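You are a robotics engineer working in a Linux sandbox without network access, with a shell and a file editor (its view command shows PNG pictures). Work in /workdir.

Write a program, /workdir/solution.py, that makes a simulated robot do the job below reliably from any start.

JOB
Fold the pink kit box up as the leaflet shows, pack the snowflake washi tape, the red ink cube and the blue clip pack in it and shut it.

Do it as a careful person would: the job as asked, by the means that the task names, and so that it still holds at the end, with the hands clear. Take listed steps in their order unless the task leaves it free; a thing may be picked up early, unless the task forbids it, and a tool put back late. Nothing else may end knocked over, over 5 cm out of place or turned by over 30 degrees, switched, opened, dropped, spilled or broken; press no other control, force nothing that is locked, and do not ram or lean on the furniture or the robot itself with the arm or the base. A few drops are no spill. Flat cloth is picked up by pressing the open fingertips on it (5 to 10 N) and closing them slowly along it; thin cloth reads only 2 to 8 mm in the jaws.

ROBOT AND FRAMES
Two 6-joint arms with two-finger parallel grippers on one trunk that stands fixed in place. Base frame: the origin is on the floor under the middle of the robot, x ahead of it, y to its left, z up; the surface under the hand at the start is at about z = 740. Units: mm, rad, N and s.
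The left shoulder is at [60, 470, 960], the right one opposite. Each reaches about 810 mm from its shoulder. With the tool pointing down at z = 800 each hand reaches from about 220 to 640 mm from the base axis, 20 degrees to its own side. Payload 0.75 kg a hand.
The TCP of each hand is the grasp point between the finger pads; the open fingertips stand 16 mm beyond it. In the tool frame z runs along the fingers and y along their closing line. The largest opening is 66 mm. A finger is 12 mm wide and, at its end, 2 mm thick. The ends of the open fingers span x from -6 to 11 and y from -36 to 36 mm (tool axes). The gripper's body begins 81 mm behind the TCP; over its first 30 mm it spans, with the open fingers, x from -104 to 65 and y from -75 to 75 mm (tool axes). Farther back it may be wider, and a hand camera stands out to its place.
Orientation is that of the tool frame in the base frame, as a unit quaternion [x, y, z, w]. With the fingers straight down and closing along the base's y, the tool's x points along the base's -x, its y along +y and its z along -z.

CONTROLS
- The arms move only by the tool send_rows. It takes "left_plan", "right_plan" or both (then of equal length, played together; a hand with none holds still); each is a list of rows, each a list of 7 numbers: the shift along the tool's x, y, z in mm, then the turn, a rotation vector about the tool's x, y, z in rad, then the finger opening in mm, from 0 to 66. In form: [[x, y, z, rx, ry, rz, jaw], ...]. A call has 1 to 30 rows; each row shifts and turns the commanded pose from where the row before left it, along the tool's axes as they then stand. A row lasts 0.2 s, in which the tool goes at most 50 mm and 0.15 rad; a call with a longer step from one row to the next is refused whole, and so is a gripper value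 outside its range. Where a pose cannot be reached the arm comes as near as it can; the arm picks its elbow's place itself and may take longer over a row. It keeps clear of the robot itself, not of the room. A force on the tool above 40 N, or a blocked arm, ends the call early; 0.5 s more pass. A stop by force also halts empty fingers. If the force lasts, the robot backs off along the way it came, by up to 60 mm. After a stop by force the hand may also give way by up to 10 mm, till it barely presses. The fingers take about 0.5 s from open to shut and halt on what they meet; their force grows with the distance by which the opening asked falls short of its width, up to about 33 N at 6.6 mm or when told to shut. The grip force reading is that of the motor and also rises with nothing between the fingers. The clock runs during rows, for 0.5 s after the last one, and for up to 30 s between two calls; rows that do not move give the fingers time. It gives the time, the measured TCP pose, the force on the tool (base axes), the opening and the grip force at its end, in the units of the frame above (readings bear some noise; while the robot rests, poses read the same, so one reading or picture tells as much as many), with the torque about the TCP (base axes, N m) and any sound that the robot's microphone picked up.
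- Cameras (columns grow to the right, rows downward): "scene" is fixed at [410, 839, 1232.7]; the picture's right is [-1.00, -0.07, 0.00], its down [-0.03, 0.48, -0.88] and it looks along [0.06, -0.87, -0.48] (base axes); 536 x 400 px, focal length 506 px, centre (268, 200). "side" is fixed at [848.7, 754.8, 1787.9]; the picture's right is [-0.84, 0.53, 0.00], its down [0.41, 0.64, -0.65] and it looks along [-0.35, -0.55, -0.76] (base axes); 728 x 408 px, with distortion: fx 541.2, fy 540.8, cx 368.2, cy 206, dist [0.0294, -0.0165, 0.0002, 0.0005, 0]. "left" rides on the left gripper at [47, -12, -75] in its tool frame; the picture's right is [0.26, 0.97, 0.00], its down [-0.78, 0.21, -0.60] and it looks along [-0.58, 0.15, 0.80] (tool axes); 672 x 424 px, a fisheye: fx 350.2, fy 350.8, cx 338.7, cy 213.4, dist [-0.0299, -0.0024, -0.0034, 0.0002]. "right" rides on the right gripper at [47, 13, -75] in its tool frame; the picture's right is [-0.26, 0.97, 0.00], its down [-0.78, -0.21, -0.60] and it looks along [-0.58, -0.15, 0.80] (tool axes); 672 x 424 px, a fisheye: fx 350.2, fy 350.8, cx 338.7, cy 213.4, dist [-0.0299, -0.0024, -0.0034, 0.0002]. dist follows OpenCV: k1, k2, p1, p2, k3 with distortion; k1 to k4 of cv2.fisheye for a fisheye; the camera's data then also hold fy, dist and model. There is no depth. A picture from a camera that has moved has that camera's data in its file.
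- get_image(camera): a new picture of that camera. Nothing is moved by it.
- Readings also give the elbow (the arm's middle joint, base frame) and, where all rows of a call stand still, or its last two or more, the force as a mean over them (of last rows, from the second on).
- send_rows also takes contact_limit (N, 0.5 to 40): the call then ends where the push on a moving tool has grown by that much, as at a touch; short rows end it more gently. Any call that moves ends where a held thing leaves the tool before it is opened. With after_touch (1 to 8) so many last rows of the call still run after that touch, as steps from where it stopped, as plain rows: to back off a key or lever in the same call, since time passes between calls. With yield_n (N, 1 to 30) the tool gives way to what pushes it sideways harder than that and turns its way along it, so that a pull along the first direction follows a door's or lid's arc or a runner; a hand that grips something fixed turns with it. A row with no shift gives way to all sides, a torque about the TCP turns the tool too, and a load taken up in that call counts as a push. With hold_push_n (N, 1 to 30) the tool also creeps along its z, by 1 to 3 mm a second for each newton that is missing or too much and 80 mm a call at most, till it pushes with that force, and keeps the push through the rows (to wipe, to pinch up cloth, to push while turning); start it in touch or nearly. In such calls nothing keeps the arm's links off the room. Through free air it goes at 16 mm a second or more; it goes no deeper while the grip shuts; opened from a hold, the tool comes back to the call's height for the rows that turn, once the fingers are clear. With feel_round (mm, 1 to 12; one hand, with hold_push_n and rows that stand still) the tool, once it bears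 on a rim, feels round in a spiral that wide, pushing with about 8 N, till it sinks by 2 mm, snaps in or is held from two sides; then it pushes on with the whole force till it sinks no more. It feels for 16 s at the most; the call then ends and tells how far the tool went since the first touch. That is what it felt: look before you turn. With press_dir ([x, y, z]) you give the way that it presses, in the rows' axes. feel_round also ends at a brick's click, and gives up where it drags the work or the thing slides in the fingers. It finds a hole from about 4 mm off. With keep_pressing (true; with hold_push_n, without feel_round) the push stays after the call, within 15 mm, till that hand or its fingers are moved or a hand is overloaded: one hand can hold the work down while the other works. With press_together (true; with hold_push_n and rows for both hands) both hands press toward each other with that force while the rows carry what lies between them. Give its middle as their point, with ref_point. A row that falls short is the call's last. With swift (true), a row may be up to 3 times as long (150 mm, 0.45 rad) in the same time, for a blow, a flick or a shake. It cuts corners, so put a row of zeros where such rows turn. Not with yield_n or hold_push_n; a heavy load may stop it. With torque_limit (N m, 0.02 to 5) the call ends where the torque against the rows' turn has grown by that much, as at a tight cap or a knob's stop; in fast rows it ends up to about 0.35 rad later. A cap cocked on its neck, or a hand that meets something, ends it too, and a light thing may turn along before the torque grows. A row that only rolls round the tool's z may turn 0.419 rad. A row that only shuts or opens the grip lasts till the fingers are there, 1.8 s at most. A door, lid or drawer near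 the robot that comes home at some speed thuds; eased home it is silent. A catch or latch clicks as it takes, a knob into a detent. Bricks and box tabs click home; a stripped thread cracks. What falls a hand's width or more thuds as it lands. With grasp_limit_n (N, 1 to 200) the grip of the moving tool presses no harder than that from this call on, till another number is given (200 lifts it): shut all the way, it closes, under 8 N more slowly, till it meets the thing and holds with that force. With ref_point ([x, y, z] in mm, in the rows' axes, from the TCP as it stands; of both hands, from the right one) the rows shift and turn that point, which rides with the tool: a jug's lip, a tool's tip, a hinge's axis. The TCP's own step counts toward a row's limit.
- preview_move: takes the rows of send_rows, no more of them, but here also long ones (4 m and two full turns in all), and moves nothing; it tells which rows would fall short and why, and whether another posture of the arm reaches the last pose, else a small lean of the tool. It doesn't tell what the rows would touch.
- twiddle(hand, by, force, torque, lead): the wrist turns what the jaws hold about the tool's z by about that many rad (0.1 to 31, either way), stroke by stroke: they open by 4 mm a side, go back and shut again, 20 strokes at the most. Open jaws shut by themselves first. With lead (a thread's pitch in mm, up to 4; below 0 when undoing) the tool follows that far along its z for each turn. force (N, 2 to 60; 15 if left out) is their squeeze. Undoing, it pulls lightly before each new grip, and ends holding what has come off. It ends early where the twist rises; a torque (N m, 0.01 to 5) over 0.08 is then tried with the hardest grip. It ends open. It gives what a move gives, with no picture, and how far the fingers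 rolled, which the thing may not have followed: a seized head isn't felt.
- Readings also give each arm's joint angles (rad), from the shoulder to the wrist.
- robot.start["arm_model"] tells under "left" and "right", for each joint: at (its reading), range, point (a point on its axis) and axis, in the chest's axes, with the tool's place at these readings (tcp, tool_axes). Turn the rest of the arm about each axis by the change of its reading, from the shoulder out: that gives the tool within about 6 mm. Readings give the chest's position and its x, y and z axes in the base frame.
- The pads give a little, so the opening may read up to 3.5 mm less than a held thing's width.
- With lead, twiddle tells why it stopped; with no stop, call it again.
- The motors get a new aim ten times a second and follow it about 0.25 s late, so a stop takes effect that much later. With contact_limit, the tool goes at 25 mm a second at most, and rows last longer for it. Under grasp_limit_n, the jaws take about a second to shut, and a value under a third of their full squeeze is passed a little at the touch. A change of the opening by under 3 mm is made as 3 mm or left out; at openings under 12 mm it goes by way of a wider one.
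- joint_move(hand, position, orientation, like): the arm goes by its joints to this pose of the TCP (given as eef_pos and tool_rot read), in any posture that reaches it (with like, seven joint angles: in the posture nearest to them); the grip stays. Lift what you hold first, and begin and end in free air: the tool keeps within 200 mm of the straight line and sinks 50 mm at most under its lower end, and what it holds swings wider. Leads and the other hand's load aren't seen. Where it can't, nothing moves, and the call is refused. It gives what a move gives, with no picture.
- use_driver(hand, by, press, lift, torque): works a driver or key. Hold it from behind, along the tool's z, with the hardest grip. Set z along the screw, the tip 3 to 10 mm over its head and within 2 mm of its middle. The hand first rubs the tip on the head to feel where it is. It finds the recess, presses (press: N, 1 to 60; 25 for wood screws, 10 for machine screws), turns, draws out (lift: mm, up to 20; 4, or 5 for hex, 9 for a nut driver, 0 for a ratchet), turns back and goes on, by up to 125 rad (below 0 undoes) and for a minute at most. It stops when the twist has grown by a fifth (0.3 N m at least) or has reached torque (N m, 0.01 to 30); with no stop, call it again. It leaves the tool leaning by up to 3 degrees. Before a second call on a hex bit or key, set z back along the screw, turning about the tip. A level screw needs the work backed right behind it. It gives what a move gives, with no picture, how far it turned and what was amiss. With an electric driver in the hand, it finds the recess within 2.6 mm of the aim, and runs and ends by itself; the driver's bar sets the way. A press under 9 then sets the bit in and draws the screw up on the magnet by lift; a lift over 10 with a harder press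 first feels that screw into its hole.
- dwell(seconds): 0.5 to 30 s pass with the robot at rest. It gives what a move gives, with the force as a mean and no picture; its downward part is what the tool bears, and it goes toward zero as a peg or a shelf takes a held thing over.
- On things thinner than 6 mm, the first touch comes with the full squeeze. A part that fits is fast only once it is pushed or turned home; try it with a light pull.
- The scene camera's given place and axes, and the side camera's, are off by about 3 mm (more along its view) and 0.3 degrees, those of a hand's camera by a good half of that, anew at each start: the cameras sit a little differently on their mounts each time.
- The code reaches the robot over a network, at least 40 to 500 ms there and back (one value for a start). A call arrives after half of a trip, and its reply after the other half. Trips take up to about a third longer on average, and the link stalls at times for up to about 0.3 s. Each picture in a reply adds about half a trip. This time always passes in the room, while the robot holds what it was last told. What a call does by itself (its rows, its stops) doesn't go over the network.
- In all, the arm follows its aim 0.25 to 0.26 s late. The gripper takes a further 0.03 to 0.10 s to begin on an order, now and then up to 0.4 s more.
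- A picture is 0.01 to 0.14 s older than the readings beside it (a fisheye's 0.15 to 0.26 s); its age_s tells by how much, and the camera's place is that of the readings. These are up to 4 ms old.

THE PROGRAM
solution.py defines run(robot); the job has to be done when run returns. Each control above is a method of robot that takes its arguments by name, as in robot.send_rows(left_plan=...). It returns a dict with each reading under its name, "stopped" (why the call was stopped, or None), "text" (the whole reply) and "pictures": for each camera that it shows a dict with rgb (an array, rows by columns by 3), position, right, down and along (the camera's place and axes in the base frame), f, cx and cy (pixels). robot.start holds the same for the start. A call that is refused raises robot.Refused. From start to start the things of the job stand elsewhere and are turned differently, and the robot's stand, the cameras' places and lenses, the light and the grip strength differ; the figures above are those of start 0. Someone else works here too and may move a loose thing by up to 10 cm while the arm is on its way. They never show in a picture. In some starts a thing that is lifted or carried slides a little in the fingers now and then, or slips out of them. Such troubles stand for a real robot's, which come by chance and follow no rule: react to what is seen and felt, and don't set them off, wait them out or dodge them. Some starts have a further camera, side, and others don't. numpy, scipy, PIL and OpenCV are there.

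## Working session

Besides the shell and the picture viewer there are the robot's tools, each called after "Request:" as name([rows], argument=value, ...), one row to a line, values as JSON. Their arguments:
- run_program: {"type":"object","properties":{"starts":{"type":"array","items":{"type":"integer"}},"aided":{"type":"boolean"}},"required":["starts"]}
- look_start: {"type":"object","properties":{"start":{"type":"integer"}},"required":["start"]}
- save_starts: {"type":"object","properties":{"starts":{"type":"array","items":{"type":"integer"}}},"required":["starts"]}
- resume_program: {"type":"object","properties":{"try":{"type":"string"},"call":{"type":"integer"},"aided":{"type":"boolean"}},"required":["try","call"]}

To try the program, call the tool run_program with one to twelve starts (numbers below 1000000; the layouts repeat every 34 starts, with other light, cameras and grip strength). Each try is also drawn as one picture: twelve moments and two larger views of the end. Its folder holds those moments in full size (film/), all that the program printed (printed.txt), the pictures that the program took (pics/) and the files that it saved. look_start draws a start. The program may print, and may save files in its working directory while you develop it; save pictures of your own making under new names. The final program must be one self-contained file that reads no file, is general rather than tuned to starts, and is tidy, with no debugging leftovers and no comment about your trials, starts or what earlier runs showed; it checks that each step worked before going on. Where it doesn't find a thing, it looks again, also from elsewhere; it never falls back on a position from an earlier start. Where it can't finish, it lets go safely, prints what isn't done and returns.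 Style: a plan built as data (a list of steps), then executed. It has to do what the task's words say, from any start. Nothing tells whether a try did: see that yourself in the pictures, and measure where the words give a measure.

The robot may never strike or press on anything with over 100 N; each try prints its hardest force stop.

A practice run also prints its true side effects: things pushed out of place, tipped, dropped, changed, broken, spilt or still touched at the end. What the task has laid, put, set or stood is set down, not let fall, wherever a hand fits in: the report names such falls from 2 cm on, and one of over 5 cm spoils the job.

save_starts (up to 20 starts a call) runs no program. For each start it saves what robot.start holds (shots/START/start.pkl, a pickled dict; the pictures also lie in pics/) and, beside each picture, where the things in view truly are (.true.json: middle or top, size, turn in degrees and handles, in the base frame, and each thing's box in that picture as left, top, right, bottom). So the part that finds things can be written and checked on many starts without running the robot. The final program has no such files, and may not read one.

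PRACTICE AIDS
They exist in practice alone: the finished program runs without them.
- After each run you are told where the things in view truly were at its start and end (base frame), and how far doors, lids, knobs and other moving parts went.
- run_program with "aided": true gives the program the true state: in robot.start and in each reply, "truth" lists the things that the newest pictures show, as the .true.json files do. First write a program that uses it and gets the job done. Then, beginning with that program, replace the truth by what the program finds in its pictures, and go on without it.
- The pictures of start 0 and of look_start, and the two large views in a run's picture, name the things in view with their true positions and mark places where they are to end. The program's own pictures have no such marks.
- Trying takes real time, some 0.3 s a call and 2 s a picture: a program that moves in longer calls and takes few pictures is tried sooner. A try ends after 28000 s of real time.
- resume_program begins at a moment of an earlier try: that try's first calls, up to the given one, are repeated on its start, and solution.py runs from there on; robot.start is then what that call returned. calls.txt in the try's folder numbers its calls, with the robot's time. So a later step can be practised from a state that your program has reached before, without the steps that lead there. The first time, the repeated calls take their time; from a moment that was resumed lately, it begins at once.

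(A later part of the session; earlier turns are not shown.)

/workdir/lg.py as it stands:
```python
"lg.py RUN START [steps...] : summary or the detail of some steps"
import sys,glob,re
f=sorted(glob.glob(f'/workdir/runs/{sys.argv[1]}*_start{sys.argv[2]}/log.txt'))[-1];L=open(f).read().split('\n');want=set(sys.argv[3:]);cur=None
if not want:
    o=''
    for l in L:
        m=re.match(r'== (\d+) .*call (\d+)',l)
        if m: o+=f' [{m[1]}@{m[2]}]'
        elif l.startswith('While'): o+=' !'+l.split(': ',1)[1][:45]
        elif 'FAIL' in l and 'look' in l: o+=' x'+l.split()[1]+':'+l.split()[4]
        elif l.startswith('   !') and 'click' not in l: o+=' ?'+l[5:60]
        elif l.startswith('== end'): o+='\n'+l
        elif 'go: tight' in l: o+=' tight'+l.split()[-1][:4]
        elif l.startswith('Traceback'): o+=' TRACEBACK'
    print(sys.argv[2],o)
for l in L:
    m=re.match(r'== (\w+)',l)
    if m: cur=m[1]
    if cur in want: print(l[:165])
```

Request:
run_program(starts=[39,40,42,43,45,46,47,48,49,50], aided=true)

```text
start 39: the program ran to its end; ended at 1846 s after 727 calls; force stops 0; side effects: none; picture: runs/054_start39/film.png
truly, at the start (base frame, mm): pink kit box middle [327.0, 109.0, 741.0], turned -48.0 degrees; snowflake washi tape middle [316.0, -289.0, 757.0], turned -150.0 degrees; pink kit box inside top [328.0, 110.0, 743.0], turned -48.0 degrees; red ink cube middle [289.0, -215.0, 757.0], turned 18.0 degrees; blue clip pack middle [287.0, -136.0, 757.0], turned 4.0 degrees; goods board middle [297.0, -213.0, 744.0], turned 10.0 degrees; pink kit box right side middle [395.0, 35.0, 741.0], turned to -0.0 degrees (shut 90.0, open 0.0); pink kit box right front ear middle [326.0, -27.0, 741.0], turned to -0.0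 degrees (shut 90.0, open 0.0); pink kit box front wall middle [260.0, 48.0, 741.0], turned to -0.0 degrees (shut 90.0, open 0.0); pink kit box wall top middle [240.0, 30.0, 741.0], turned to -0.0 degrees (shut 90.0, open 0.0); pink kit box right back ear middle [461.0, 95.0, 741.0], turned to 0.0 degrees (shut 90.0, open 0.0); pink kit box inner wall middle [221.0, 12.0, 741.0], turned to 0.0 degrees (shut 90.0, open 0.0); pink kit box back wall middle [394.0, 170.0, 741.0], turned to -0.0 degrees (shut 90.0, open 0.0); pink kit box left side middle [259.0, 183.0, 741.0], turned to -0.0 degrees (shut 90.0, open 0.0); pink kit box left front ear middle [191.0, 120.0, 741.0], turned to -0.0 degrees (shut 90.0, open 0.0); pink kit box left back ear middle [326.0, 243.0, 741.0], turned to 0.0 degrees (shut 90.0, open 0.0)
truly, at the end (base frame, mm): pink kit box middle [334.0, 54.0, 741.0], turned 0.0 degrees; snowflake washi tape middle [300.0, 54.0, 752.0], turned -150.0 degrees; pink kit box inside top [334.0, 56.0, 743.0], turned 0.0 degrees; red ink cube middle [359.0, 80.0, 752.0], turned 1.0 degrees; blue clip pack middle [359.0, 40.0, 752.0], turned 1.0 degrees; goods board middle [298.0, -222.0, 744.0], turned 8.0 degrees; pink kit box back wall middle [333.0, 122.0, 765.0], turned to 87.3 degrees (shut 90.0, open 0.0); pink kit box right back ear middle [384.0, 118.0, 765.0], turned to 89.4 degrees (shut 90.0, open 0.0); pink kit box lid middle [334.0, 61.0, 788.0], turned to 92.9 degrees (shut 90.0, open 0.0); pink kit box left lid wing middle [262.0, 58.0, 771.0], turned to 91.4 degrees (shut 90.0, open 0.0); pink kit box left side middle [257.0, 53.0, 765.0], turned to 89.5 degrees (shut 90.0, open 0.0); pink kit box right lid wing middle [405.0, 59.0,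 771.0], turned to 91.9 degrees (shut 90.0, open 0.0); pink kit box right side middle [411.0, 54.0, 765.0], turned to 89.5 degrees (shut 90.0, open 0.0)
truly, parts that move: pink kit box right side turns from 90 (shut) to 0 (open) degrees: -0 at the start, -0.2 to 136.6 on the way, 89.5 at the end; pink kit box right front ear turns from 90 (shut) to 0 (open) degrees: -0 at the start, -4.3 to 145.2 on the way, 89.6 at the end; pink kit box front wall turns from 90 (shut) to 0 (open) degrees: -0 at the start, -2.5 to 91.1 on the way, 89.4 at the end; pink kit box wall top turns from 90 (shut) to 0 (open) degrees: -0 at the start, -1.1 to 97.5 on the way, 91.5 at the end; pink kit box right back ear turns from 90 (shut) to 0 (open) degrees: 0 at the start, -4.3 to 145.6 on the way, 89.4 at the end; pink kit box inner wall turns from 90 (shut) to 0 (open) degrees: 0 at the start, -0.5 to 110.6 on the way, 87.6 at the end; pink kit box back wall turns from 90 (shut) to 0 (open) degrees: -0 at the start, -4.4 to 90.6 on the way, 87.3 at the end; pink kit box left side turns from 90 (shut) to 0 (open) degrees: -0 at the start, -0 to 143.6 on the way, 89.5 at the end
The box is folded, packed and shut.

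start 40: the program ran to its end; ended at 1660 s after 781 calls; force stops 0; side effects: none; picture: runs/054_start40/film.png
truly, at the start (base frame, mm): pink kit box middle [466.0, 82.0, 741.0], turned -33.0 degrees; snowflake washi tape middle [387.0, -174.0, 757.0], turned -14.0 degrees; pink kit box inside top [467.0, 84.0, 743.0], turned -33.0 degrees; red ink cube middle [353.0, -246.0, 757.0], turned 154.0 degrees; blue clip pack middle [299.0, -304.0, 757.0], turned 140.0 degrees; pink kit box left front ear middle [332.0, 59.0, 741.0], turned to -0.0 degrees (shut 90.0, open 0.0); pink kit box left side middle [382.0, 137.0, 741.0], turned to -0.0 degrees (shut 90.0, open 0.0); pink kit box front wall middle [417.0, 7.0, 741.0], turned to -0.0 degrees (shut 90.0, open 0.0); pink kit box wall top middle [403.0, -16.0, 741.0], turned to -0.0 degrees (shut 90.0, open 0.0); pink kit box left back ear middle [431.0, 212.0, 741.0], turned to 0.0 degrees (shut 90.0, open 0.0); pink kit box inner wall middle [388.0, -38.0, 741.0], turned to 0.0 degrees (shut 90.0, open 0.0); goods board middle [347.0, -242.0, 744.0], turned 146.0 degrees; pink kit box back wall middle [515.0, 158.0, 741.0], turned to -0.0 degrees (shut 90.0, open 0.0); pink kit box right front ear middle [500.0, -49.0, 741.0], turned to -0.0 degrees (shut 90.0, open 0.0); pink kit box right side middle [550.0, 28.0, 741.0], turned to -0.0 degrees (shut 90.0, open 0.0); pink kit box left lid wing middle [488.0, 281.0, 741.0], turned to 0.0 degrees (shut 90.0, open 0.0)
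truly, at the end (base frame, mm): pink kit box middle [343.0, 52.0, 741.0], turned 1.0 degrees; snowflake washi tape middle [309.0, 57.0, 752.0], turned -12.0 degrees; pink kit box inside top [343.0, 54.0, 743.0], turned 1.0 degrees; red ink cube middle [363.0, 84.0, 752.0], turned -179.0 degrees; blue clip pack middle [366.0, 40.0, 752.0], turned -179.0 degrees; goods board middle [344.0, -235.0, 744.0], turned 148.0 degrees; pink kit box back wall middle [342.0, 120.0, 765.0], turned to 87.3 degrees (shut 90.0, open 0.0); pink kit box left back ear middle [291.0, 115.0, 765.0], turned to 89.4 degrees (shut 90.0, open 0.0); pink kit box right back ear middle [392.0, 117.0, 765.0], turned to 89.4 degrees (shut 90.0, open 0.0); pink kit box lid middle [342.0, 59.0, 788.0], turned to 92.8 degrees (shut 90.0, open 0.0); pink kit box left lid wing middle [271.0, 56.0, 771.0], turned to 90.4 degrees (shut 90.0, open 0.0); pink kit box left side middle [266.0, 51.0, 765.0], turned to 89.6 degrees (shut 90.0, open 0.0); pink kit box right lid wing middle [414.0, 58.0, 771.0], turned to 90.7 degrees (shut 90.0, open 0.0); pink kit box right side middle [419.0, 53.0, 765.0], turned to 89.6 degrees (shut 90.0, open 0.0); pink kit box wall top middle [344.0, -11.0, 788.0], turned to 92.6 degrees (shut 90.0, open 0.0)
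truly, parts that move: pink kit box left front ear turns from 90 (shut) to 0 (open) degrees: -0 at the start, -16.1 to 145.7 on the way, 89.6 at the end; pink kit box left side turns from 90 (shut) to 0 (open) degrees: -0 at the start, -0 to 141.9 on the way, 89.6 at the end; pink kit box front wall turns from 90 (shut) to 0 (open) degrees: -0 at the start, -2.8 to 91.2 on the way, 89.4 at the end; pink kit box wall top turns from 90 (shut) to 0 (open) degrees: -0 at the start, -1 to 97.3 on the way, 92.6 at the end; pink kit box left back ear turns from 90 (shut) to 0 (open) degrees: 0 at the start, -16.1 to 146.5 on the way, 89.4 at the end; pink kit box inner wall turns from 90 (shut) to 0 (open) degrees: 0 at the start, -0.4 to 109.9 on the way, 86.6 at the end; pink kit box back wall turns from 90 (shut) to 0 (open) degrees: -0 at the start, -5.8 to 90.6 on the way, 87.3 at the end; pink kit box right front ear turns from 90 (shut) to 0 (open) degrees: -0 at the start, -7.5 to 146.5 on the way, 89.6 at the end
The box is folded, packed and shut.

start 42: the program ran to its end; ended at 1873 s after 803 calls; force stops 0; side effects: none; picture: runs/054_start42/film.png
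truly, at the start (base frame, mm): pink kit box middle [445.0, 199.0, 741.0], turned 0.0 degrees; snowflake washi tape middle [363.0, -59.0, 757.0], turned 48.0 degrees; pink kit box inside top [445.0, 201.0, 743.0], turned 0.0 degrees; red ink cube middle [411.0, -122.0, 757.0], turned -144.0 degrees; blue clip pack middle [437.0, -197.0, 757.0], turned -158.0 degrees; pink kit box left front ear middle [345.0, 107.0, 741.0], turned to -0.0 degrees (shut 90.0, open 0.0); pink kit box left side middle [345.0, 199.0, 741.0], turned to -0.0 degrees (shut 90.0, open 0.0); pink kit box front wall middle [445.0, 109.0, 741.0], turned to -0.0 degrees (shut 90.0, open 0.0); pink kit box wall top middle [445.0, 82.0, 741.0], turned to -0.0 degrees (shut 90.0, open 0.0); pink kit box inner wall middle [445.0, 56.0, 741.0], turned to 0.0 degrees (shut 90.0, open 0.0); goods board middle [404.0, -126.0, 744.0], turned -152.0 degrees; pink kit box left back ear middle [345.0, 289.0, 741.0], turned to 0.0 degrees (shut 90.0, open 0.0); pink kit box back wall middle [445.0, 290.0, 741.0], turned to -0.0 degrees (shut 90.0, open 0.0); pink kit box right front ear middle [545.0, 107.0, 741.0], turned to -0.0 degrees (shut 90.0, open 0.0); pink kit box right side middle [545.0, 199.0, 741.0], turned to -0.0 degrees (shut 90.0, open 0.0); pink kit box left lid wing middle [356.0, 378.0, 741.0], turned to 0.0 degrees (shut 90.0, open 0.0)
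truly, at the end (base frame, mm): pink kit box middle [338.0, 103.0, 741.0], turned 2.0 degrees; pink kit box inside top [338.0, 105.0, 743.0], turned 2.0 degrees; pink kit box back wall middle [336.0, 171.0, 765.0], turned to 87.3 degrees (shut 90.0, open 0.0); pink kit box lid middle [338.0, 110.0, 788.0], turned to 92.9 degrees (shut 90.0, open 0.0); pink kit box left lid wing middle [266.0, 105.0, 771.0], turned to 90.7 degrees (shut 90.0, open 0.0); goods board middle [402.0, -135.0, 744.0], turned -145.0 degrees; pink kit box left side middle [261.0, 101.0, 765.0], turned to 89.4 degrees (shut 90.0, open 0.0); pink kit box right lid wing middle [410.0, 110.0, 771.0], turned to 90.5 degrees (shut 90.0, open 0.0); pink kit box right side middle [415.0, 106.0, 765.0], turned to 89.4 degrees (shut 90.0, open 0.0); pink kit box wall top middle [340.0, 40.0, 788.0], turned to 91.1 degrees (shut 90.0, open 0.0); pink kit box lid flap middle [340.0, 48.0, 769.0], turned to 86.7 degrees (shut 90.0, open 0.0); pink kit box front wall middle [340.0, 36.0, 765.0], turned to 89.4 degrees (shut 90.0, open 0.0)
truly, parts that move: pink kit box left front ear turns from 90 (shut) to 0 (open) degrees: -0 at the start, -17.7 to 146.4 on the way, 89.6 at the end; pink kit box left side turns from 90 (shut) to 0 (open) degrees: -0 at the start, -0 to 142.5 on the way, 89.4 at the end; pink kit box front wall turns from 90 (shut) to 0 (open) degrees: -0 at the start, -1.9 to 91.1 on the way, 89.4 at the end; pink kit box wall top turns from 90 (shut) to 0 (open) degrees: -0 at the start, -0.8 to 97.3 on the way, 91.1 at the end; pink kit box inner wall turns from 90 (shut) to 0 (open) degrees: 0 at the start, -0.4 to 105.5 on the way, 90.4 at the end; pink kit box left back ear turns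 from 90 (shut) to 0 (open) degrees: 0 at the start, -17.7 to 146.3 on the way, 89.4 at the end; pink kit box back wall turns from 90 (shut) to 0 (open) degrees: -0 at the start, -2.6 to 90.6 on the way, 87.3 at the end; pink kit box right front ear turns from 90 (shut) to 0 (open) degrees: -0 at the start, -8.4 to 146.8 on the way, 89.6 at the end
The box is folded, packed and shut.

start 43: the program ran to its end; ended at 1800 s after 817 calls; force stops 0; side effects: none; picture: runs/054_start43/film.png
truly, at the start (base frame, mm): pink kit box middle [387.0, 214.0, 741.0], turned -103.0 degrees; snowflake washi tape middle [306.0, -140.0, 757.0], turned 156.0 degrees; pink kit box inside top [388.0, 214.0, 743.0], turned -103.0 degrees; red ink cube middle [351.0, -75.0, 757.0], turned -36.0 degrees; blue clip pack middle [414.0, -27.0, 757.0], turned -50.0 degrees; goods board middle [357.0, -80.0, 744.0], turned -44.0 degrees; pink kit box right front ear middle [274.0, 137.0, 741.0], turned to -0.0 degrees (shut 90.0, open 0.0); pink kit box right side middle [364.0, 116.0, 741.0], turned to -0.0 degrees (shut 90.0, open 0.0); pink kit box front wall middle [299.0, 234.0, 741.0], turned to -0.0 degrees (shut 90.0, open 0.0); pink kit box wall top middle [272.0, 240.0, 741.0], turned to -0.0 degrees (shut 90.0, open 0.0); pink kit box inner wall middle [247.0, 246.0, 741.0], turned to 0.0 degrees (shut 90.0, open 0.0); pink kit box right back ear middle [451.0, 96.0, 741.0], turned to 0.0 degrees (shut 90.0, open 0.0); pink kit box back wall middle [474.0, 194.0, 741.0], turned to -0.0 degrees (shut 90.0, open 0.0); pink kit box left front ear middle [319.0, 332.0, 741.0], turned to -0.0 degrees (shut 90.0, open 0.0); pink kit box left side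 middle [409.0, 312.0, 741.0], turned to -0.0 degrees (shut 90.0, open 0.0); pink kit box left back ear middle [496.0, 291.0, 741.0], turned to 0.0 degrees (shut 90.0, open 0.0)
truly, at the end (base frame, mm): pink kit box middle [341.0, 141.0, 741.0], turned 1.0 degrees; pink kit box inside top [341.0, 142.0, 743.0], turned 1.0 degrees; pink kit box back wall middle [340.0, 208.0, 765.0], turned to 87.4 degrees (shut 90.0, open 0.0); pink kit box right back ear middle [391.0, 205.0, 765.0], turned to 89.4 degrees (shut 90.0, open 0.0); pink kit box lid middle [341.0, 148.0, 787.0], turned to 93.8 degrees (shut 90.0, open 0.0); pink kit box left lid wing middle [269.0, 145.0, 770.0], turned to 90.4 degrees (shut 90.0, open 0.0); pink kit box right side middle [418.0, 141.0, 765.0], turned to 89.4 degrees (shut 90.0, open 0.0); pink kit box wall top middle [342.0, 77.0, 789.0], turned to 90.2 degrees (shut 90.0, open 0.0); pink kit box lid flap middle [341.0, 85.0, 767.0], turned to 85.8 degrees (shut 90.0, open 0.0); pink kit box inner wall middle [341.0, 81.0, 765.0], turned to 89.0 degrees (shut 90.0, open 0.0); pink kit box front wall middle [342.0, 74.0, 765.0], turned to 89.4 degrees (shut 90.0, open 0.0); goods board middle [357.0, -77.0, 744.0], turned -48.0 degrees
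truly, parts that move: pink kit box right front ear turns from 90 (shut) to 0 (open) degrees: -0 at the start, -8.1 to 145.4 on the way, 89.6 at the end; pink kit box right side turns from 90 (shut) to 0 (open) degrees: -0 at the start, -0.1 to 138.4 on the way, 89.4 at the end; pink kit box front wall turns from 90 (shut) to 0 (open) degrees: -0 at the start, -0.5 to 90.6 on the way, 89.4 at the end; pink kit box wall top turns from 90 (shut) to 0 (open) degrees: -0 at the start, -1.1 to 95.4 on the way, 90.2 at the end; pink kit box inner wall turns from 90 (shut) to 0 (open) degrees: 0 at the start, -0.6 to 110.4 on the way, 89 at the end; pink kit box right back ear turns from 90 (shut) to 0 (open) degrees: 0 at the start, -8.1 to 145.6 on the way, 89.4 at the end; pink kit box back wall turns from 90 (shut) to 0 (open) degrees: -0 at the start, -16 to 90.6 on the way, 87.4 at the end; pink kit box left front ear turns from 90 (shut) to 0 (open) degrees: -0 at the start, -17.5 to 145.2 on the way, 89.6 at the end
The box is folded, packed and shut.

start 45: the program ran to its end; ended at 1719 s after 809 calls; force stops 0; side effects: none; picture: runs/054_start45/film.png
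truly, at the start (base frame, mm): pink kit box middle [384.0, 164.0, 741.0], turned -56.0 degrees; snowflake washi tape middle [371.0, -228.0, 757.0], turned -163.0 degrees; pink kit box inside top [385.0, 165.0, 743.0], turned -56.0 degrees; red ink cube middle [362.0, -150.0, 757.0], turned 5.0 degrees; blue clip pack middle [378.0, -72.0, 757.0], turned -9.0 degrees; pink kit box front wall middle [309.0, 114.0, 741.0], turned to -0.0 degrees (shut 90.0, open 0.0); goods board middle [370.0, -150.0, 744.0], turned -3.0 degrees; pink kit box wall top middle [287.0, 99.0, 741.0], turned to -0.0 degrees (shut 90.0, open 0.0); pink kit box inner wall middle [265.0, 84.0, 741.0], turned to 0.0 degrees (shut 90.0, open 0.0); pink kit box left front ear middle [252.0, 196.0, 741.0], turned to -0.0 degrees (shut 90.0, open 0.0); pink kit box left side middle [328.0, 247.0, 741.0], turned to -0.0 degrees (shut 90.0, open 0.0); pink kit box right front ear middle [363.0, 29.0, 741.0], turned to -0.0 degrees (shut 90.0, open 0.0); pink kit box right side middle [440.0, 81.0, 741.0], turned to -0.0 degrees (shut 90.0, open 0.0); pink kit box back wall middle [459.0, 214.0, 741.0], turned to -0.0 degrees (shut 90.0, open 0.0); pink kit box left back ear middle [403.0, 297.0, 741.0], turned to 0.0 degrees (shut 90.0, open 0.0); pink kit box right back ear middle [514.0, 131.0, 741.0], turned to 0.0 degrees (shut 90.0, open 0.0)
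truly, at the end (base frame, mm): pink kit box middle [336.0, 54.0, 741.0], turned 1.0 degrees; pink kit box inside top [336.0, 55.0, 743.0], turned 1.0 degrees; goods board middle [363.0, -149.0, 744.0], turned -4.0 degrees; pink kit box back wall middle [335.0, 121.0, 765.0], turned to 87.3 degrees (shut 90.0, open 0.0); pink kit box right back ear middle [385.0, 118.0, 765.0], turned to 89.4 degrees (shut 90.0, open 0.0); pink kit box lid middle [336.0, 61.0, 788.0], turned to 92.9 degrees (shut 90.0, open 0.0); pink kit box left lid wing middle [264.0, 57.0, 771.0], turned to 91.4 degrees (shut 90.0, open 0.0); pink kit box left side middle [259.0, 53.0, 765.0], turned to 89.2 degrees (shut 90.0, open 0.0); pink kit box right lid wing middle [407.0, 59.0, 771.0], turned to 90.9 degrees (shut 90.0, open 0.0); pink kit box right side middle [413.0, 55.0, 765.0], turned to 89.2 degrees (shut 90.0, open 0.0); pink kit box wall top middle [337.0, -10.0, 789.0], turned to 84.2 degrees (shut 90.0, open 0.0)
truly, parts that move: pink kit box front wall turns from 90 (shut) to 0 (open) degrees: -0 at the start, -1.6 to 91 on the way, 89.4 at the end; pink kit box wall top turns from 90 (shut) to 0 (open) degrees: -0 at the start, -0.9 to 90.7 on the way, 84.2 at the end; pink kit box inner wall turns from 90 (shut) to 0 (open) degrees: 0 at the start, -0.6 to 114 on the way, 94.9 at the end; pink kit box left front ear turns from 90 (shut) to 0 (open) degrees: -0 at the start, -20.3 to 145.8 on the way, 89.6 at the end; pink kit box left side turns from 90 (shut) to 0 (open) degrees: -0 at the start, -0 to 143.4 on the way, 89.2 at the end; pink kit box right front ear turns from 90 (shut) to 0 (open) degrees: -0 at the start, -8.7 to 146.3 on the way, 89.6 at the end; pink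 kit box right side turns from 90 (shut) to 0 (open) degrees: -0 at the start, -0 to 138.7 on the way, 89.2 at the end; pink kit box back wall turns from 90 (shut) to 0 (open) degrees: -0 at the start, -3.2 to 90.6 on the way, 87.3 at the end
The box is folded, packed and shut.

start 46: the program ran to its end; ended at 1779 s after 835 calls; force stops 0; side effects: none; picture: runs/054_start46/film.png
truly, at the start (base frame, mm): pink kit box middle [406.0, 151.0, 741.0], turned -40.0 degrees; snowflake washi tape middle [481.0, -84.0, 757.0], turned -29.0 degrees; pink kit box inside top [407.0, 152.0, 743.0], turned -40.0 degrees; red ink cube middle [430.0, -144.0, 757.0], turned 139.0 degrees; blue clip pack middle [363.0, -186.0, 757.0], turned 125.0 degrees; pink kit box left front ear middle [270.0, 144.0, 741.0], turned to -0.0 degrees (shut 90.0, open 0.0); pink kit box left side middle [328.0, 215.0, 741.0], turned to -0.0 degrees (shut 90.0, open 0.0); pink kit box front wall middle [348.0, 81.0, 741.0], turned to -0.0 degrees (shut 90.0, open 0.0); pink kit box wall top middle [331.0, 61.0, 741.0], turned to -0.0 degrees (shut 90.0, open 0.0); pink kit box inner wall middle [314.0, 40.0, 741.0], turned to 0.0 degrees (shut 90.0, open 0.0); pink kit box left back ear middle [386.0, 284.0, 741.0], turned to 0.0 degrees (shut 90.0, open 0.0); pink kit box back wall middle [463.0, 220.0, 741.0], turned to -0.0 degrees (shut 90.0, open 0.0); pink kit box right front ear middle [423.0, 16.0, 741.0], turned to -0.0 degrees (shut 90.0, open 0.0); pink kit box right side middle [483.0, 87.0, 741.0], turned to -0.0 degrees (shut 90.0, open 0.0); goods board middle [425.0, -138.0, 744.0], turned 131.0 degrees; pink kit box right back ear middle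 [540.0, 156.0, 741.0], turned to 0.0 degrees (shut 90.0, open 0.0)
truly, at the end (base frame, mm): pink kit box middle [328.0, 78.0, 741.0], turned 1.0 degrees; pink kit box inside top [328.0, 80.0, 743.0], turned 1.0 degrees; pink kit box back wall middle [327.0, 146.0, 765.0], turned to 87.3 degrees (shut 90.0, open 0.0); pink kit box lid middle [328.0, 86.0, 788.0], turned to 92.7 degrees (shut 90.0, open 0.0); goods board middle [422.0, -145.0, 744.0], turned 134.0 degrees; pink kit box left lid wing middle [257.0, 81.0, 771.0], turned to 91.3 degrees (shut 90.0, open 0.0); pink kit box left side middle [252.0, 77.0, 765.0], turned to 89.3 degrees (shut 90.0, open 0.0); pink kit box right lid wing middle [400.0, 84.0, 771.0], turned to 91.0 degrees (shut 90.0, open 0.0); pink kit box right side middle [405.0, 80.0, 765.0], turned to 89.3 degrees (shut 90.0, open 0.0); pink kit box wall top middle [330.0, 15.0, 789.0], turned to 89.8 degrees (shut 90.0, open 0.0); pink kit box lid flap middle [329.0, 23.0, 769.0], turned to 86.8 degrees (shut 90.0, open 0.0)
truly, parts that move: pink kit box left front ear turns from 90 (shut) to 0 (open) degrees: -0 at the start, -20.6 to 146 on the way, 89.6 at the end; pink kit box left side turns from 90 (shut) to 0 (open) degrees: -0 at the start, -0 to 143.5 on the way, 89.3 at the end; pink kit box front wall turns from 90 (shut) to 0 (open) degrees: -0 at the start, -4.4 to 91 on the way, 89.4 at the end; pink kit box wall top turns from 90 (shut) to 0 (open) degrees: -0 at the start, -0.9 to 95.1 on the way, 89.8 at the end; pink kit box inner wall turns from 90 (shut) to 0 (open) degrees: 0 at the start, -0.5 to 111.4 on the way, 89.4 at the end; pink kit box left back ear turns from 90 (shut) to 0 (open) degrees: 0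 at the start, -20.6 to 145.7 on the way, 89.4 at the end; pink kit box back wall turns from 90 (shut) to 0 (open) degrees: -0 at the start, -3 to 90.6 on the way, 87.3 at the end; pink kit box right front ear turns from 90 (shut) to 0 (open) degrees: -0 at the start, -9.7 to 145.6 on the way, 89.6 at the end
The box is folded, packed and shut.

start 47: the program ran to its end; ended at 1849 s after 873 calls; force stops 0; side effects: none; picture: runs/054_start47/film.png
truly, at the start (base frame, mm): pink kit box middle [465.0, 305.0, 741.0], turned 142.0 degrees; snowflake washi tape middle [423.0, -175.0, 757.0], turned -167.0 degrees; pink kit box inside top [464.0, 304.0, 743.0], turned 142.0 degrees; red ink cube middle [420.0, -96.0, 757.0], turned 1.0 degrees; blue clip pack middle [441.0, -20.0, 757.0], turned -13.0 degrees; goods board middle [428.0, -97.0, 744.0], turned -7.0 degrees; pink kit box lid flap middle [307.0, 104.0, 741.0], turned to 0.0 degrees (shut 90.0, open 0.0); pink kit box lid middle [357.0, 167.0, 741.0], turned to -0.0 degrees (shut 90.0, open 0.0); pink kit box back wall middle [409.0, 234.0, 741.0], turned to -0.0 degrees (shut 90.0, open 0.0); pink kit box left lid wing middle [426.0, 110.0, 741.0], turned to 0.0 degrees (shut 90.0, open 0.0); pink kit box right lid wing middle [284.0, 220.0, 741.0], turned to 0.0 degrees (shut 90.0, open 0.0); pink kit box right back ear middle [331.0, 296.0, 741.0], turned to 0.0 degrees (shut 90.0, open 0.0); pink kit box left back ear middle [488.0, 173.0, 741.0], turned to 0.0 degrees (shut 90.0, open 0.0); pink kit box right side middle [386.0, 367.0, 741.0], turned to -0.0 degrees (shut 90.0, open 0.0); pink kit box left side middle [544.0, 244.0, 741.0], turned to -0.0 degrees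 (shut 90.0, open 0.0); pink kit box front wall middle [520.0, 376.0, 741.0], turned to -0.0 degrees (shut 90.0, open 0.0)
truly, at the end (base frame, mm): pink kit box middle [337.0, 125.0, 741.0], turned 1.0 degrees; snowflake washi tape middle [307.0, 124.0, 752.0], turned -172.0 degrees; pink kit box inside top [337.0, 126.0, 743.0], turned 1.0 degrees; blue clip pack middle [365.0, 113.0, 752.0], turned 1.0 degrees; pink kit box back wall middle [336.0, 192.0, 765.0], turned to 87.3 degrees (shut 90.0, open 0.0); pink kit box left back ear middle [286.0, 188.0, 765.0], turned to 89.4 degrees (shut 90.0, open 0.0); pink kit box right back ear middle [387.0, 189.0, 765.0], turned to 89.4 degrees (shut 90.0, open 0.0); pink kit box lid middle [337.0, 132.0, 788.0], turned to 93.2 degrees (shut 90.0, open 0.0); pink kit box left lid wing middle [265.0, 128.0, 770.0], turned to 90.5 degrees (shut 90.0, open 0.0); pink kit box left side middle [260.0, 124.0, 765.0], turned to 89.6 degrees (shut 90.0, open 0.0); pink kit box right lid wing middle [408.0, 130.0, 770.0], turned to 91.9 degrees (shut 90.0, open 0.0); pink kit box right side middle [414.0, 125.0, 765.0], turned to 89.6 degrees (shut 90.0, open 0.0); pink kit box wall top middle [338.0, 61.0, 788.0], turned to 92.6 degrees (shut 90.0, open 0.0); pink kit box lid flap middle [338.0, 69.0, 768.0], turned to 86.4 degrees (shut 90.0, open 0.0); pink kit box inner wall middle [338.0, 65.0, 765.0], turned to 86.5 degrees (shut 90.0, open 0.0); goods board middle [422.0, -100.0, 744.0], turned -18.0 degrees
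truly, parts that move: pink kit box lid flap turns from 90 (shut) to 0 (open) degrees: 0 at the start, -18.4 to 126.2 on the way, 86.4 at the end; pink kit box lid turns from 90 (shut) to 0 (open) degrees: -0 at the start, -0.1 to 93.3 on the way, 93.2 at the end; pink kit box back wall turns from 90 (shut) to 0 (open) degrees: -0 at the start, -5.4 to 90.6 on the way, 87.3 at the end; pink kit box left lid wing turns from 90 (shut) to 0 (open) degrees: 0 at the start, 0 to 155.1 on the way, 90.5 at the end; pink kit box right lid wing turns from 90 (shut) to 0 (open) degrees: 0 at the start, 0 to 157.7 on the way, 91.9 at the end; pink kit box right back ear turns from 90 (shut) to 0 (open) degrees: 0 at the start, -6.8 to 145.8 on the way, 89.4 at the end; pink kit box left back ear turns from 90 (shut) to 0 (open) degrees: 0 at the start, -15.1 to 145.6 on the way, 89.4 at the end; pink kit box right side turns from 90 (shut) to 0 (open) degrees: -0 at the start, -0 to 137.8 on the way, 89.6 at the end
The box is folded, packed and shut.

start 48: the program ran to its end; ended at 1816 s after 733 calls; force stops 0; side effects: none; picture: runs/054_start48/film.png
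truly, at the start (base frame, mm): pink kit box middle [406.0, 180.0, 741.0], turned -28.0 degrees; snowflake washi tape middle [451.0, -68.0, 757.0], turned -65.0 degrees; pink kit box inside top [406.0, 181.0, 743.0], turned -28.0 degrees; red ink cube middle [374.0, -88.0, 757.0], turned 103.0 degrees; blue clip pack middle [296.0, -82.0, 757.0], turned 89.0 degrees; pink kit box front wall middle [363.0, 100.0, 741.0], turned to -0.0 degrees (shut 90.0, open 0.0); pink kit box left front ear middle [274.0, 146.0, 741.0], turned to -0.0 degrees (shut 90.0, open 0.0); pink kit box wall top middle [350.0, 77.0, 741.0], turned to -0.0 degrees (shut 90.0, open 0.0); pink kit box inner wall middle [338.0, 53.0, 741.0], turned to 0.0 degrees (shut 90.0, open 0.0); pink kit box left side middle [317.0, 227.0, 741.0], turned to -0.0 degrees (shut 90.0, open 0.0); pink kit box right front ear middle [450.0, 51.0, 741.0], turned to -0.0 degrees (shut 90.0, open 0.0); pink kit box right side middle [494.0, 132.0, 741.0], turned to -0.0 degrees (shut 90.0, open 0.0); pink kit box left back ear middle [360.0, 306.0, 741.0], turned to 0.0 degrees (shut 90.0, open 0.0); pink kit box back wall middle [448.0, 259.0, 741.0], turned to -0.0 degrees (shut 90.0, open 0.0); goods board middle [374.0, -80.0, 744.0], turned 95.0 degrees; pink kit box right back ear middle [536.0, 211.0, 741.0], turned to 0.0 degrees (shut 90.0, open 0.0)
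truly, at the end (base frame, mm): pink kit box middle [339.0, 82.0, 741.0], turned 2.0 degrees; snowflake washi tape middle [308.0, 81.0, 752.0], turned -66.0 degrees; pink kit box inside top [339.0, 83.0, 743.0], turned 2.0 degrees; pink kit box back wall middle [336.0, 149.0, 765.0], turned to 87.3 degrees (shut 90.0, open 0.0); pink kit box left back ear middle [286.0, 143.0, 765.0], turned to 89.4 degrees (shut 90.0, open 0.0); pink kit box lid middle [339.0, 89.0, 788.0], turned to 93.1 degrees (shut 90.0, open 0.0); pink kit box left lid wing middle [267.0, 83.0, 771.0], turned to 89.7 degrees (shut 90.0, open 0.0); goods board middle [374.0, -95.0, 744.0], turned 91.0 degrees; pink kit box left side middle [262.0, 78.0, 765.0], turned to 89.4 degrees (shut 90.0, open 0.0); pink kit box right lid wing middle [411.0, 89.0, 771.0], turned to 90.3 degrees (shut 90.0, open 0.0); pink kit box right side middle [416.0, 85.0, 765.0], turned to 89.4 degrees (shut 90.0, open 0.0); pink kit box wall top middle [342.0, 18.0, 788.0], turned to 91.3 degrees (shut 90.0, open 0.0); pink kit box lid flap middle [341.0, 26.0, 769.0], turned to 86.5 degrees (shut 90.0, open 0.0)
truly, parts that move: pink kit box front wall turns from 90 (shut) to 0 (open) degrees: -0 at the start, -1.9 to 91.1 on the way, 89.4 at the end; pink kit box left front ear turns from 90 (shut) to 0 (open) degrees: -0 at the start, -15 to 145.6 on the way, 89.6 at the end; pink kit box wall top turns from 90 (shut) to 0 (open) degrees: -0 at the start, -1.1 to 95.2 on the way, 91.3 at the end; pink kit box inner wall turns from 90 (shut) to 0 (open) degrees: 0 at the start, -0.9 to 105.7 on the way, 87.8 at the end; pink kit box left side turns from 90 (shut) to 0 (open) degrees: -0 at the start, -0 to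 141.7 on the way, 89.4 at the end; pink kit box right front ear turns from 90 (shut) to 0 (open) degrees: -0 at the start, -7 to 146.2 on the way, 89.6 at the end; pink kit box right side turns from 90 (shut) to 0 (open) degrees: -0 at the start, -0 to 137.9 on the way, 89.4 at the end; pink kit box left back ear turns from 90 (shut) to 0 (open) degrees: 0 at the start, -15 to 146 on the way, 89.4 at the end
The box is folded, packed and shut.

start 49: the program ran to its end; ended at 1734 s after 687 calls; force stops 0; side effects: none; picture: runs/054_start49/film.png
truly, at the start (base frame, mm): pink kit box middle [510.0, 272.0, 741.0], turned -18.0 degrees; snowflake washi tape middle [485.0, -106.0, 757.0], turned -44.0 degrees; pink kit box inside top [511.0, 274.0, 743.0], turned -18.0 degrees; red ink cube middle [420.0, -151.0, 757.0], turned 124.0 degrees; blue clip pack middle [345.0, -174.0, 757.0], turned 110.0 degrees; goods board middle [417.0, -144.0, 744.0], turned 116.0 degrees; pink kit box left front ear middle [387.0, 216.0, 741.0], turned to -0.0 degrees (shut 90.0, open 0.0); pink kit box inner wall middle [466.0, 136.0, 741.0], turned to 0.0 degrees (shut 90.0, open 0.0); pink kit box wall top middle [474.0, 161.0, 741.0], turned to -0.0 degrees (shut 90.0, open 0.0); pink kit box front wall middle [482.0, 187.0, 741.0], turned to -0.0 degrees (shut 90.0, open 0.0); pink kit box left side middle [415.0, 304.0, 741.0], turned to -0.0 degrees (shut 90.0, open 0.0); pink kit box right front ear middle [577.0, 153.0, 741.0], turned to -0.0 degrees (shut 90.0, open 0.0); pink kit box left back ear middle [443.0, 389.0, 741.0], turned to 0.0 degrees (shut 90.0, open 0.0); pink kit box right side middle [606.0, 241.0, 741.0], turned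 to -0.0 degrees (shut 90.0, open 0.0); pink kit box back wall middle [539.0, 358.0, 741.0], turned to -0.0 degrees (shut 90.0, open 0.0)
truly, at the end (base frame, mm): pink kit box middle [337.0, 52.0, 741.0], turned 1.0 degrees; pink kit box inside top [337.0, 53.0, 743.0], turned 1.0 degrees; pink kit box back wall middle [336.0, 119.0, 765.0], turned to 87.3 degrees (shut 90.0, open 0.0); goods board middle [407.0, -150.0, 744.0], turned 121.0 degrees; pink kit box lid middle [337.0, 59.0, 788.0], turned to 93.1 degrees (shut 90.0, open 0.0); pink kit box left lid wing middle [265.0, 55.0, 770.0], turned to 91.5 degrees (shut 90.0, open 0.0); pink kit box left side middle [260.0, 51.0, 765.0], turned to 89.4 degrees (shut 90.0, open 0.0); pink kit box right side middle [413.0, 53.0, 765.0], turned to 89.4 degrees (shut 90.0, open 0.0); pink kit box wall top middle [338.0, -12.0, 789.0], turned to 89.8 degrees (shut 90.0, open 0.0)
truly, parts that move: pink kit box left front ear turns from 90 (shut) to 0 (open) degrees: -0 at the start, -12.9 to 145.6 on the way, 89.6 at the end; pink kit box inner wall turns from 90 (shut) to 0 (open) degrees: 0 at the start, -0.4 to 106.5 on the way, 89.3 at the end; pink kit box wall top turns from 90 (shut) to 0 (open) degrees: -0 at the start, -1 to 97.4 on the way, 89.8 at the end; pink kit box front wall turns from 90 (shut) to 0 (open) degrees: -0 at the start, -2.2 to 91.3 on the way, 89.4 at the end; pink kit box left side turns from 90 (shut) to 0 (open) degrees: -0 at the start, -0.1 to 140.6 on the way, 89.4 at the end; pink kit box right front ear turns from 90 (shut) to 0 (open) degrees: -0 at the start, -6.6 to 145.5 on the way, 89.6 at the end; pink kit box left back ear turns from 90 (shut) to 0 (open) degrees: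 0 at the start, -12.8 to 145.7 on the way, 89.4 at the end; pink kit box right side turns from 90 (shut) to 0 (open) degrees: -0 at the start, -0 to 137.7 on the way, 89.4 at the end
The box is folded, packed and shut.

start 50: the program ran to its end; ended at 1870 s after 881 calls; force stops 1, the hardest at 42 N; side effects: none; picture: runs/054_start50/film.png
truly, at the start (base frame, mm): pink kit box middle [392.0, 213.0, 741.0], turned -63.0 degrees; snowflake washi tape middle [287.0, -100.0, 757.0], turned 107.0 degrees; pink kit box inside top [394.0, 214.0, 743.0], turned -63.0 degrees; red ink cube middle [366.0, -90.0, 757.0], turned -85.0 degrees; blue clip pack middle [443.0, -106.0, 757.0], turned -99.0 degrees; goods board middle [365.0, -98.0, 744.0], turned -93.0 degrees; pink kit box left side middle [347.0, 302.0, 741.0], turned to -0.0 degrees (shut 90.0, open 0.0); pink kit box left back ear middle [427.0, 343.0, 741.0], turned to 0.0 degrees (shut 90.0, open 0.0); pink kit box back wall middle [473.0, 254.0, 741.0], turned to -0.0 degrees (shut 90.0, open 0.0); pink kit box left front ear middle [265.0, 260.0, 741.0], turned to -0.0 degrees (shut 90.0, open 0.0); pink kit box front wall middle [312.0, 172.0, 741.0], turned to -0.0 degrees (shut 90.0, open 0.0); pink kit box wall top middle [288.0, 160.0, 741.0], turned to -0.0 degrees (shut 90.0, open 0.0); pink kit box right front ear middle [355.0, 82.0, 741.0], turned to -0.0 degrees (shut 90.0, open 0.0); pink kit box right side middle [438.0, 124.0, 741.0], turned to -0.0 degrees (shut 90.0, open 0.0); pink kit box left lid wing middle [510.0, 373.0, 741.0], turned to 0.0 degrees (shut 90.0, open 0.0); pink kit box inner wall middle [264.0, 148.0, 741.0], turned to 0.0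 degrees (shut 90.0, open 0.0)
truly, at the end (base frame, mm): pink kit box middle [343.0, 62.0, 741.0], turned 0.0 degrees; snowflake washi tape middle [307.0, 59.0, 752.0], turned 92.0 degrees; pink kit box inside top [343.0, 64.0, 743.0], turned 0.0 degrees; red ink cube middle [360.0, 97.0, 752.0], turned -89.0 degrees; blue clip pack middle [367.0, 49.0, 752.0], turned 180.0 degrees; pink kit box back wall middle [343.0, 130.0, 765.0], turned to 87.3 degrees (shut 90.0, open 0.0); pink kit box left back ear middle [292.0, 125.0, 765.0], turned to 89.4 degrees (shut 90.0, open 0.0); pink kit box right back ear middle [393.0, 126.0, 765.0], turned to 89.4 degrees (shut 90.0, open 0.0); pink kit box lid middle [343.0, 69.0, 789.0], turned to 92.3 degrees (shut 90.0, open 0.0); goods board middle [366.0, -101.0, 744.0], turned -108.0 degrees; pink kit box left lid wing middle [271.0, 66.0, 771.0], turned to 91.1 degrees (shut 90.0, open 0.0); pink kit box left side middle [266.0, 62.0, 765.0], turned to 89.5 degrees (shut 90.0, open 0.0); pink kit box right lid wing middle [415.0, 67.0, 771.0], turned to 90.6 degrees (shut 90.0, open 0.0); pink kit box right side middle [420.0, 63.0, 765.0], turned to 89.5 degrees (shut 90.0, open 0.0)
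truly, parts that move: pink kit box left side turns from 90 (shut) to 0 (open) degrees: -0 at the start, -0 to 140.1 on the way, 89.5 at the end; pink kit box left back ear turns from 90 (shut) to 0 (open) degrees: 0 at the start, -11.8 to 146.7 on the way, 89.4 at the end; pink kit box back wall turns from 90 (shut) to 0 (open) degrees: -0 at the start, -1.8 to 90.6 on the way, 87.3 at the end; pink kit box left front ear turns from 90 (shut) to 0 (open) degrees: -0 at the start, -11.8 to 145.8 on the way, 89.6 at the end; pink kit box front wall turns from 90 (shut) to 0 (open) degrees: -0 at the start, -3.3 to 91.1 on the way, 89.4 at the end; pink kit box wall top turns from 90 (shut) to 0 (open) degrees: -0 at the start, -0.9 to 97.5 on the way, 91.7 at the end; pink kit box right front ear turns from 90 (shut) to 0 (open) degrees: -0 at the start, -9.9 to 145.5 on the way, 89.6 at the end; pink kit box right side turns from 90 (shut) to 0 (open) degrees: -0 at the start, -0 to 139.3 on the way, 89.5 at the end
The box is folded, packed and shut.
```

```bash
cd /workdir && cp -r src src_054 && for s in 39 40 42 43 45 46 47 48 49 50; do python lg.py 054 $s | sed -E 's/ \[[0-9]+@[0-9]+\]( \[[0-9]+@[0-9]+\])* (\[[0-9]+@[0-9]+\])/ \2/g' | head -1 | cut -c1-700; done; grep -h "re-anchor" runs/054*/log.txt | grep -v guessed
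```

```text
39  [6@168] !mischief [7@225] !mischief [13@330] !mischief [14@383] ?393 stopped in row 7 (right hand): the held thing left  ?395 stopped in row 5 (right hand): the held thing left  ?397 stopped in row 7 (right hand): the held thing left  [17@443] !mischief [18@474] !mischief [23@609] x628:0/63 x630:4/79 x632:2/92 !the box is not where it was x641:43/82 [26@710]
40  [4@97] x115:33/197 x117:42/188 !the box is not where it was [5@169] !mischief [6@212] x255:27/54 [10@305] !mischief [11@345] !mischief [14@402] ?413 stopped in row 7 (right hand): the held thing left  [17@461] !mischief tight-22. [18@515] !mischief [23@634] x653:1/63 x655:3/90 x657:4/93 !the box is not where it was [24@698] !mischief tight-25. [26@765]
42  [5@141] !mischief [7@232] !mischief [12@331] !mischief [14@390] ?400 stopped in row 7 (right hand): the held thing left  ?403 stopped in row 7 (right hand): the held thing left  [15@411] !mischief [18@492] !mischief [21@570] x589:22/36 [23@613] x632:1/56 x634:0/72 x636:3/91 !the box is not where it was !the ink cube is not in the fingers [24@689] !mischief tight-27. [26@775]
43  [6@209] !mischief [9@298] !mischief [12@367] !mischief [15@478] !mischief [18@557] x570:0/142 x572:0/131 !the box is not where it was [19@608] !mischief [21@672] x691:23/36 [24@731] x742:1/125 x744:7/116 !the box is not where it was [26@799]
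45  [4@101] !mischief [6@178] x196:1/78 x198:8/251 !the box is not where it was [9@282] !mischief [12@349] !mischief [14@409] ?419 stopped in row 7 (right hand): the held thing left  [15@429] !mischief [20@596] !mischief [23@680] x699:1/55 x701:5/81 x703:5/95 !the box is not where it was [24@740] !mischief tight-8.2 [26@792]
46  [5@170] !mischief [6@215] x245:44/83 [7@247] !mischief [12@347] !mischief [14@421] ?431 stopped in row 7 (right hand): the held thing left  ?434 stopped in row 7 (right hand): the held thing left  [16@461] !mischief [18@516] x529:0/136 x531:0/99 !the box is not where it was x536:126/227 x536:3/72 x538:140/239 !the fingers do not hold the card x565:1/17 !the fingers do not hold the card x590:0/8 [20@638] !mischief x654:0/11 [24@737] !mischief x761:3/21 [26@807]
47  [4@156] x175:4/69 x177:15/192 !the box is not where it was [5@229] !mischief [6@272] x285:91/170 [10@370] !mischief [11@399] !mischief [14@464] ?474 stopped in row 7 (right hand): the held thing left  ?476 stopped in row 3 (right hand): the held thing left  [17@560] !mischief tight-13. [18@615] !mischief [21@693] x712:67/123 [23@736] x755:27/69 x757:29/82 x759:18/96 !the box is not where it was [26@844]
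48  [4@110] x128:0/58 x130:2/182 !the box is not where it was [5@167] !mischief [7@243] !mischief [12@343] !mischief [14@405] ?415 stopped in row 7 (right hand): the held thing left  ?418 stopped in row 7 (right hand): the held thing left  [17@464] !mischief [19@525] !mischief [21@574] x593:24/36 [24@633] !mischief tight-9.5 [26@704]
49  [4@112] !mischief [9@237] !mischief [14@341] !mischief [15@385] !mischief [18@464] !mischief [24@598] x609:4/105 x611:1/134 !the box is not where it was [26@659]
50  [5@170] !mischief [9@324] !mischief [14@415] !mischief [17@532] !mischief tight-12. [18@584] x597:6/108 x599:3/107 !the box is not where it was [20@657] !mischief [21@704] x723:22/33 [24@763] x774:8/121 x776:0/123 !the box is not where it was ?803 stops so far: 1, the hardest at 42 N | stopped in r !the move was stopped: stopped in row 6 (left  tight-21. [26@864]
```

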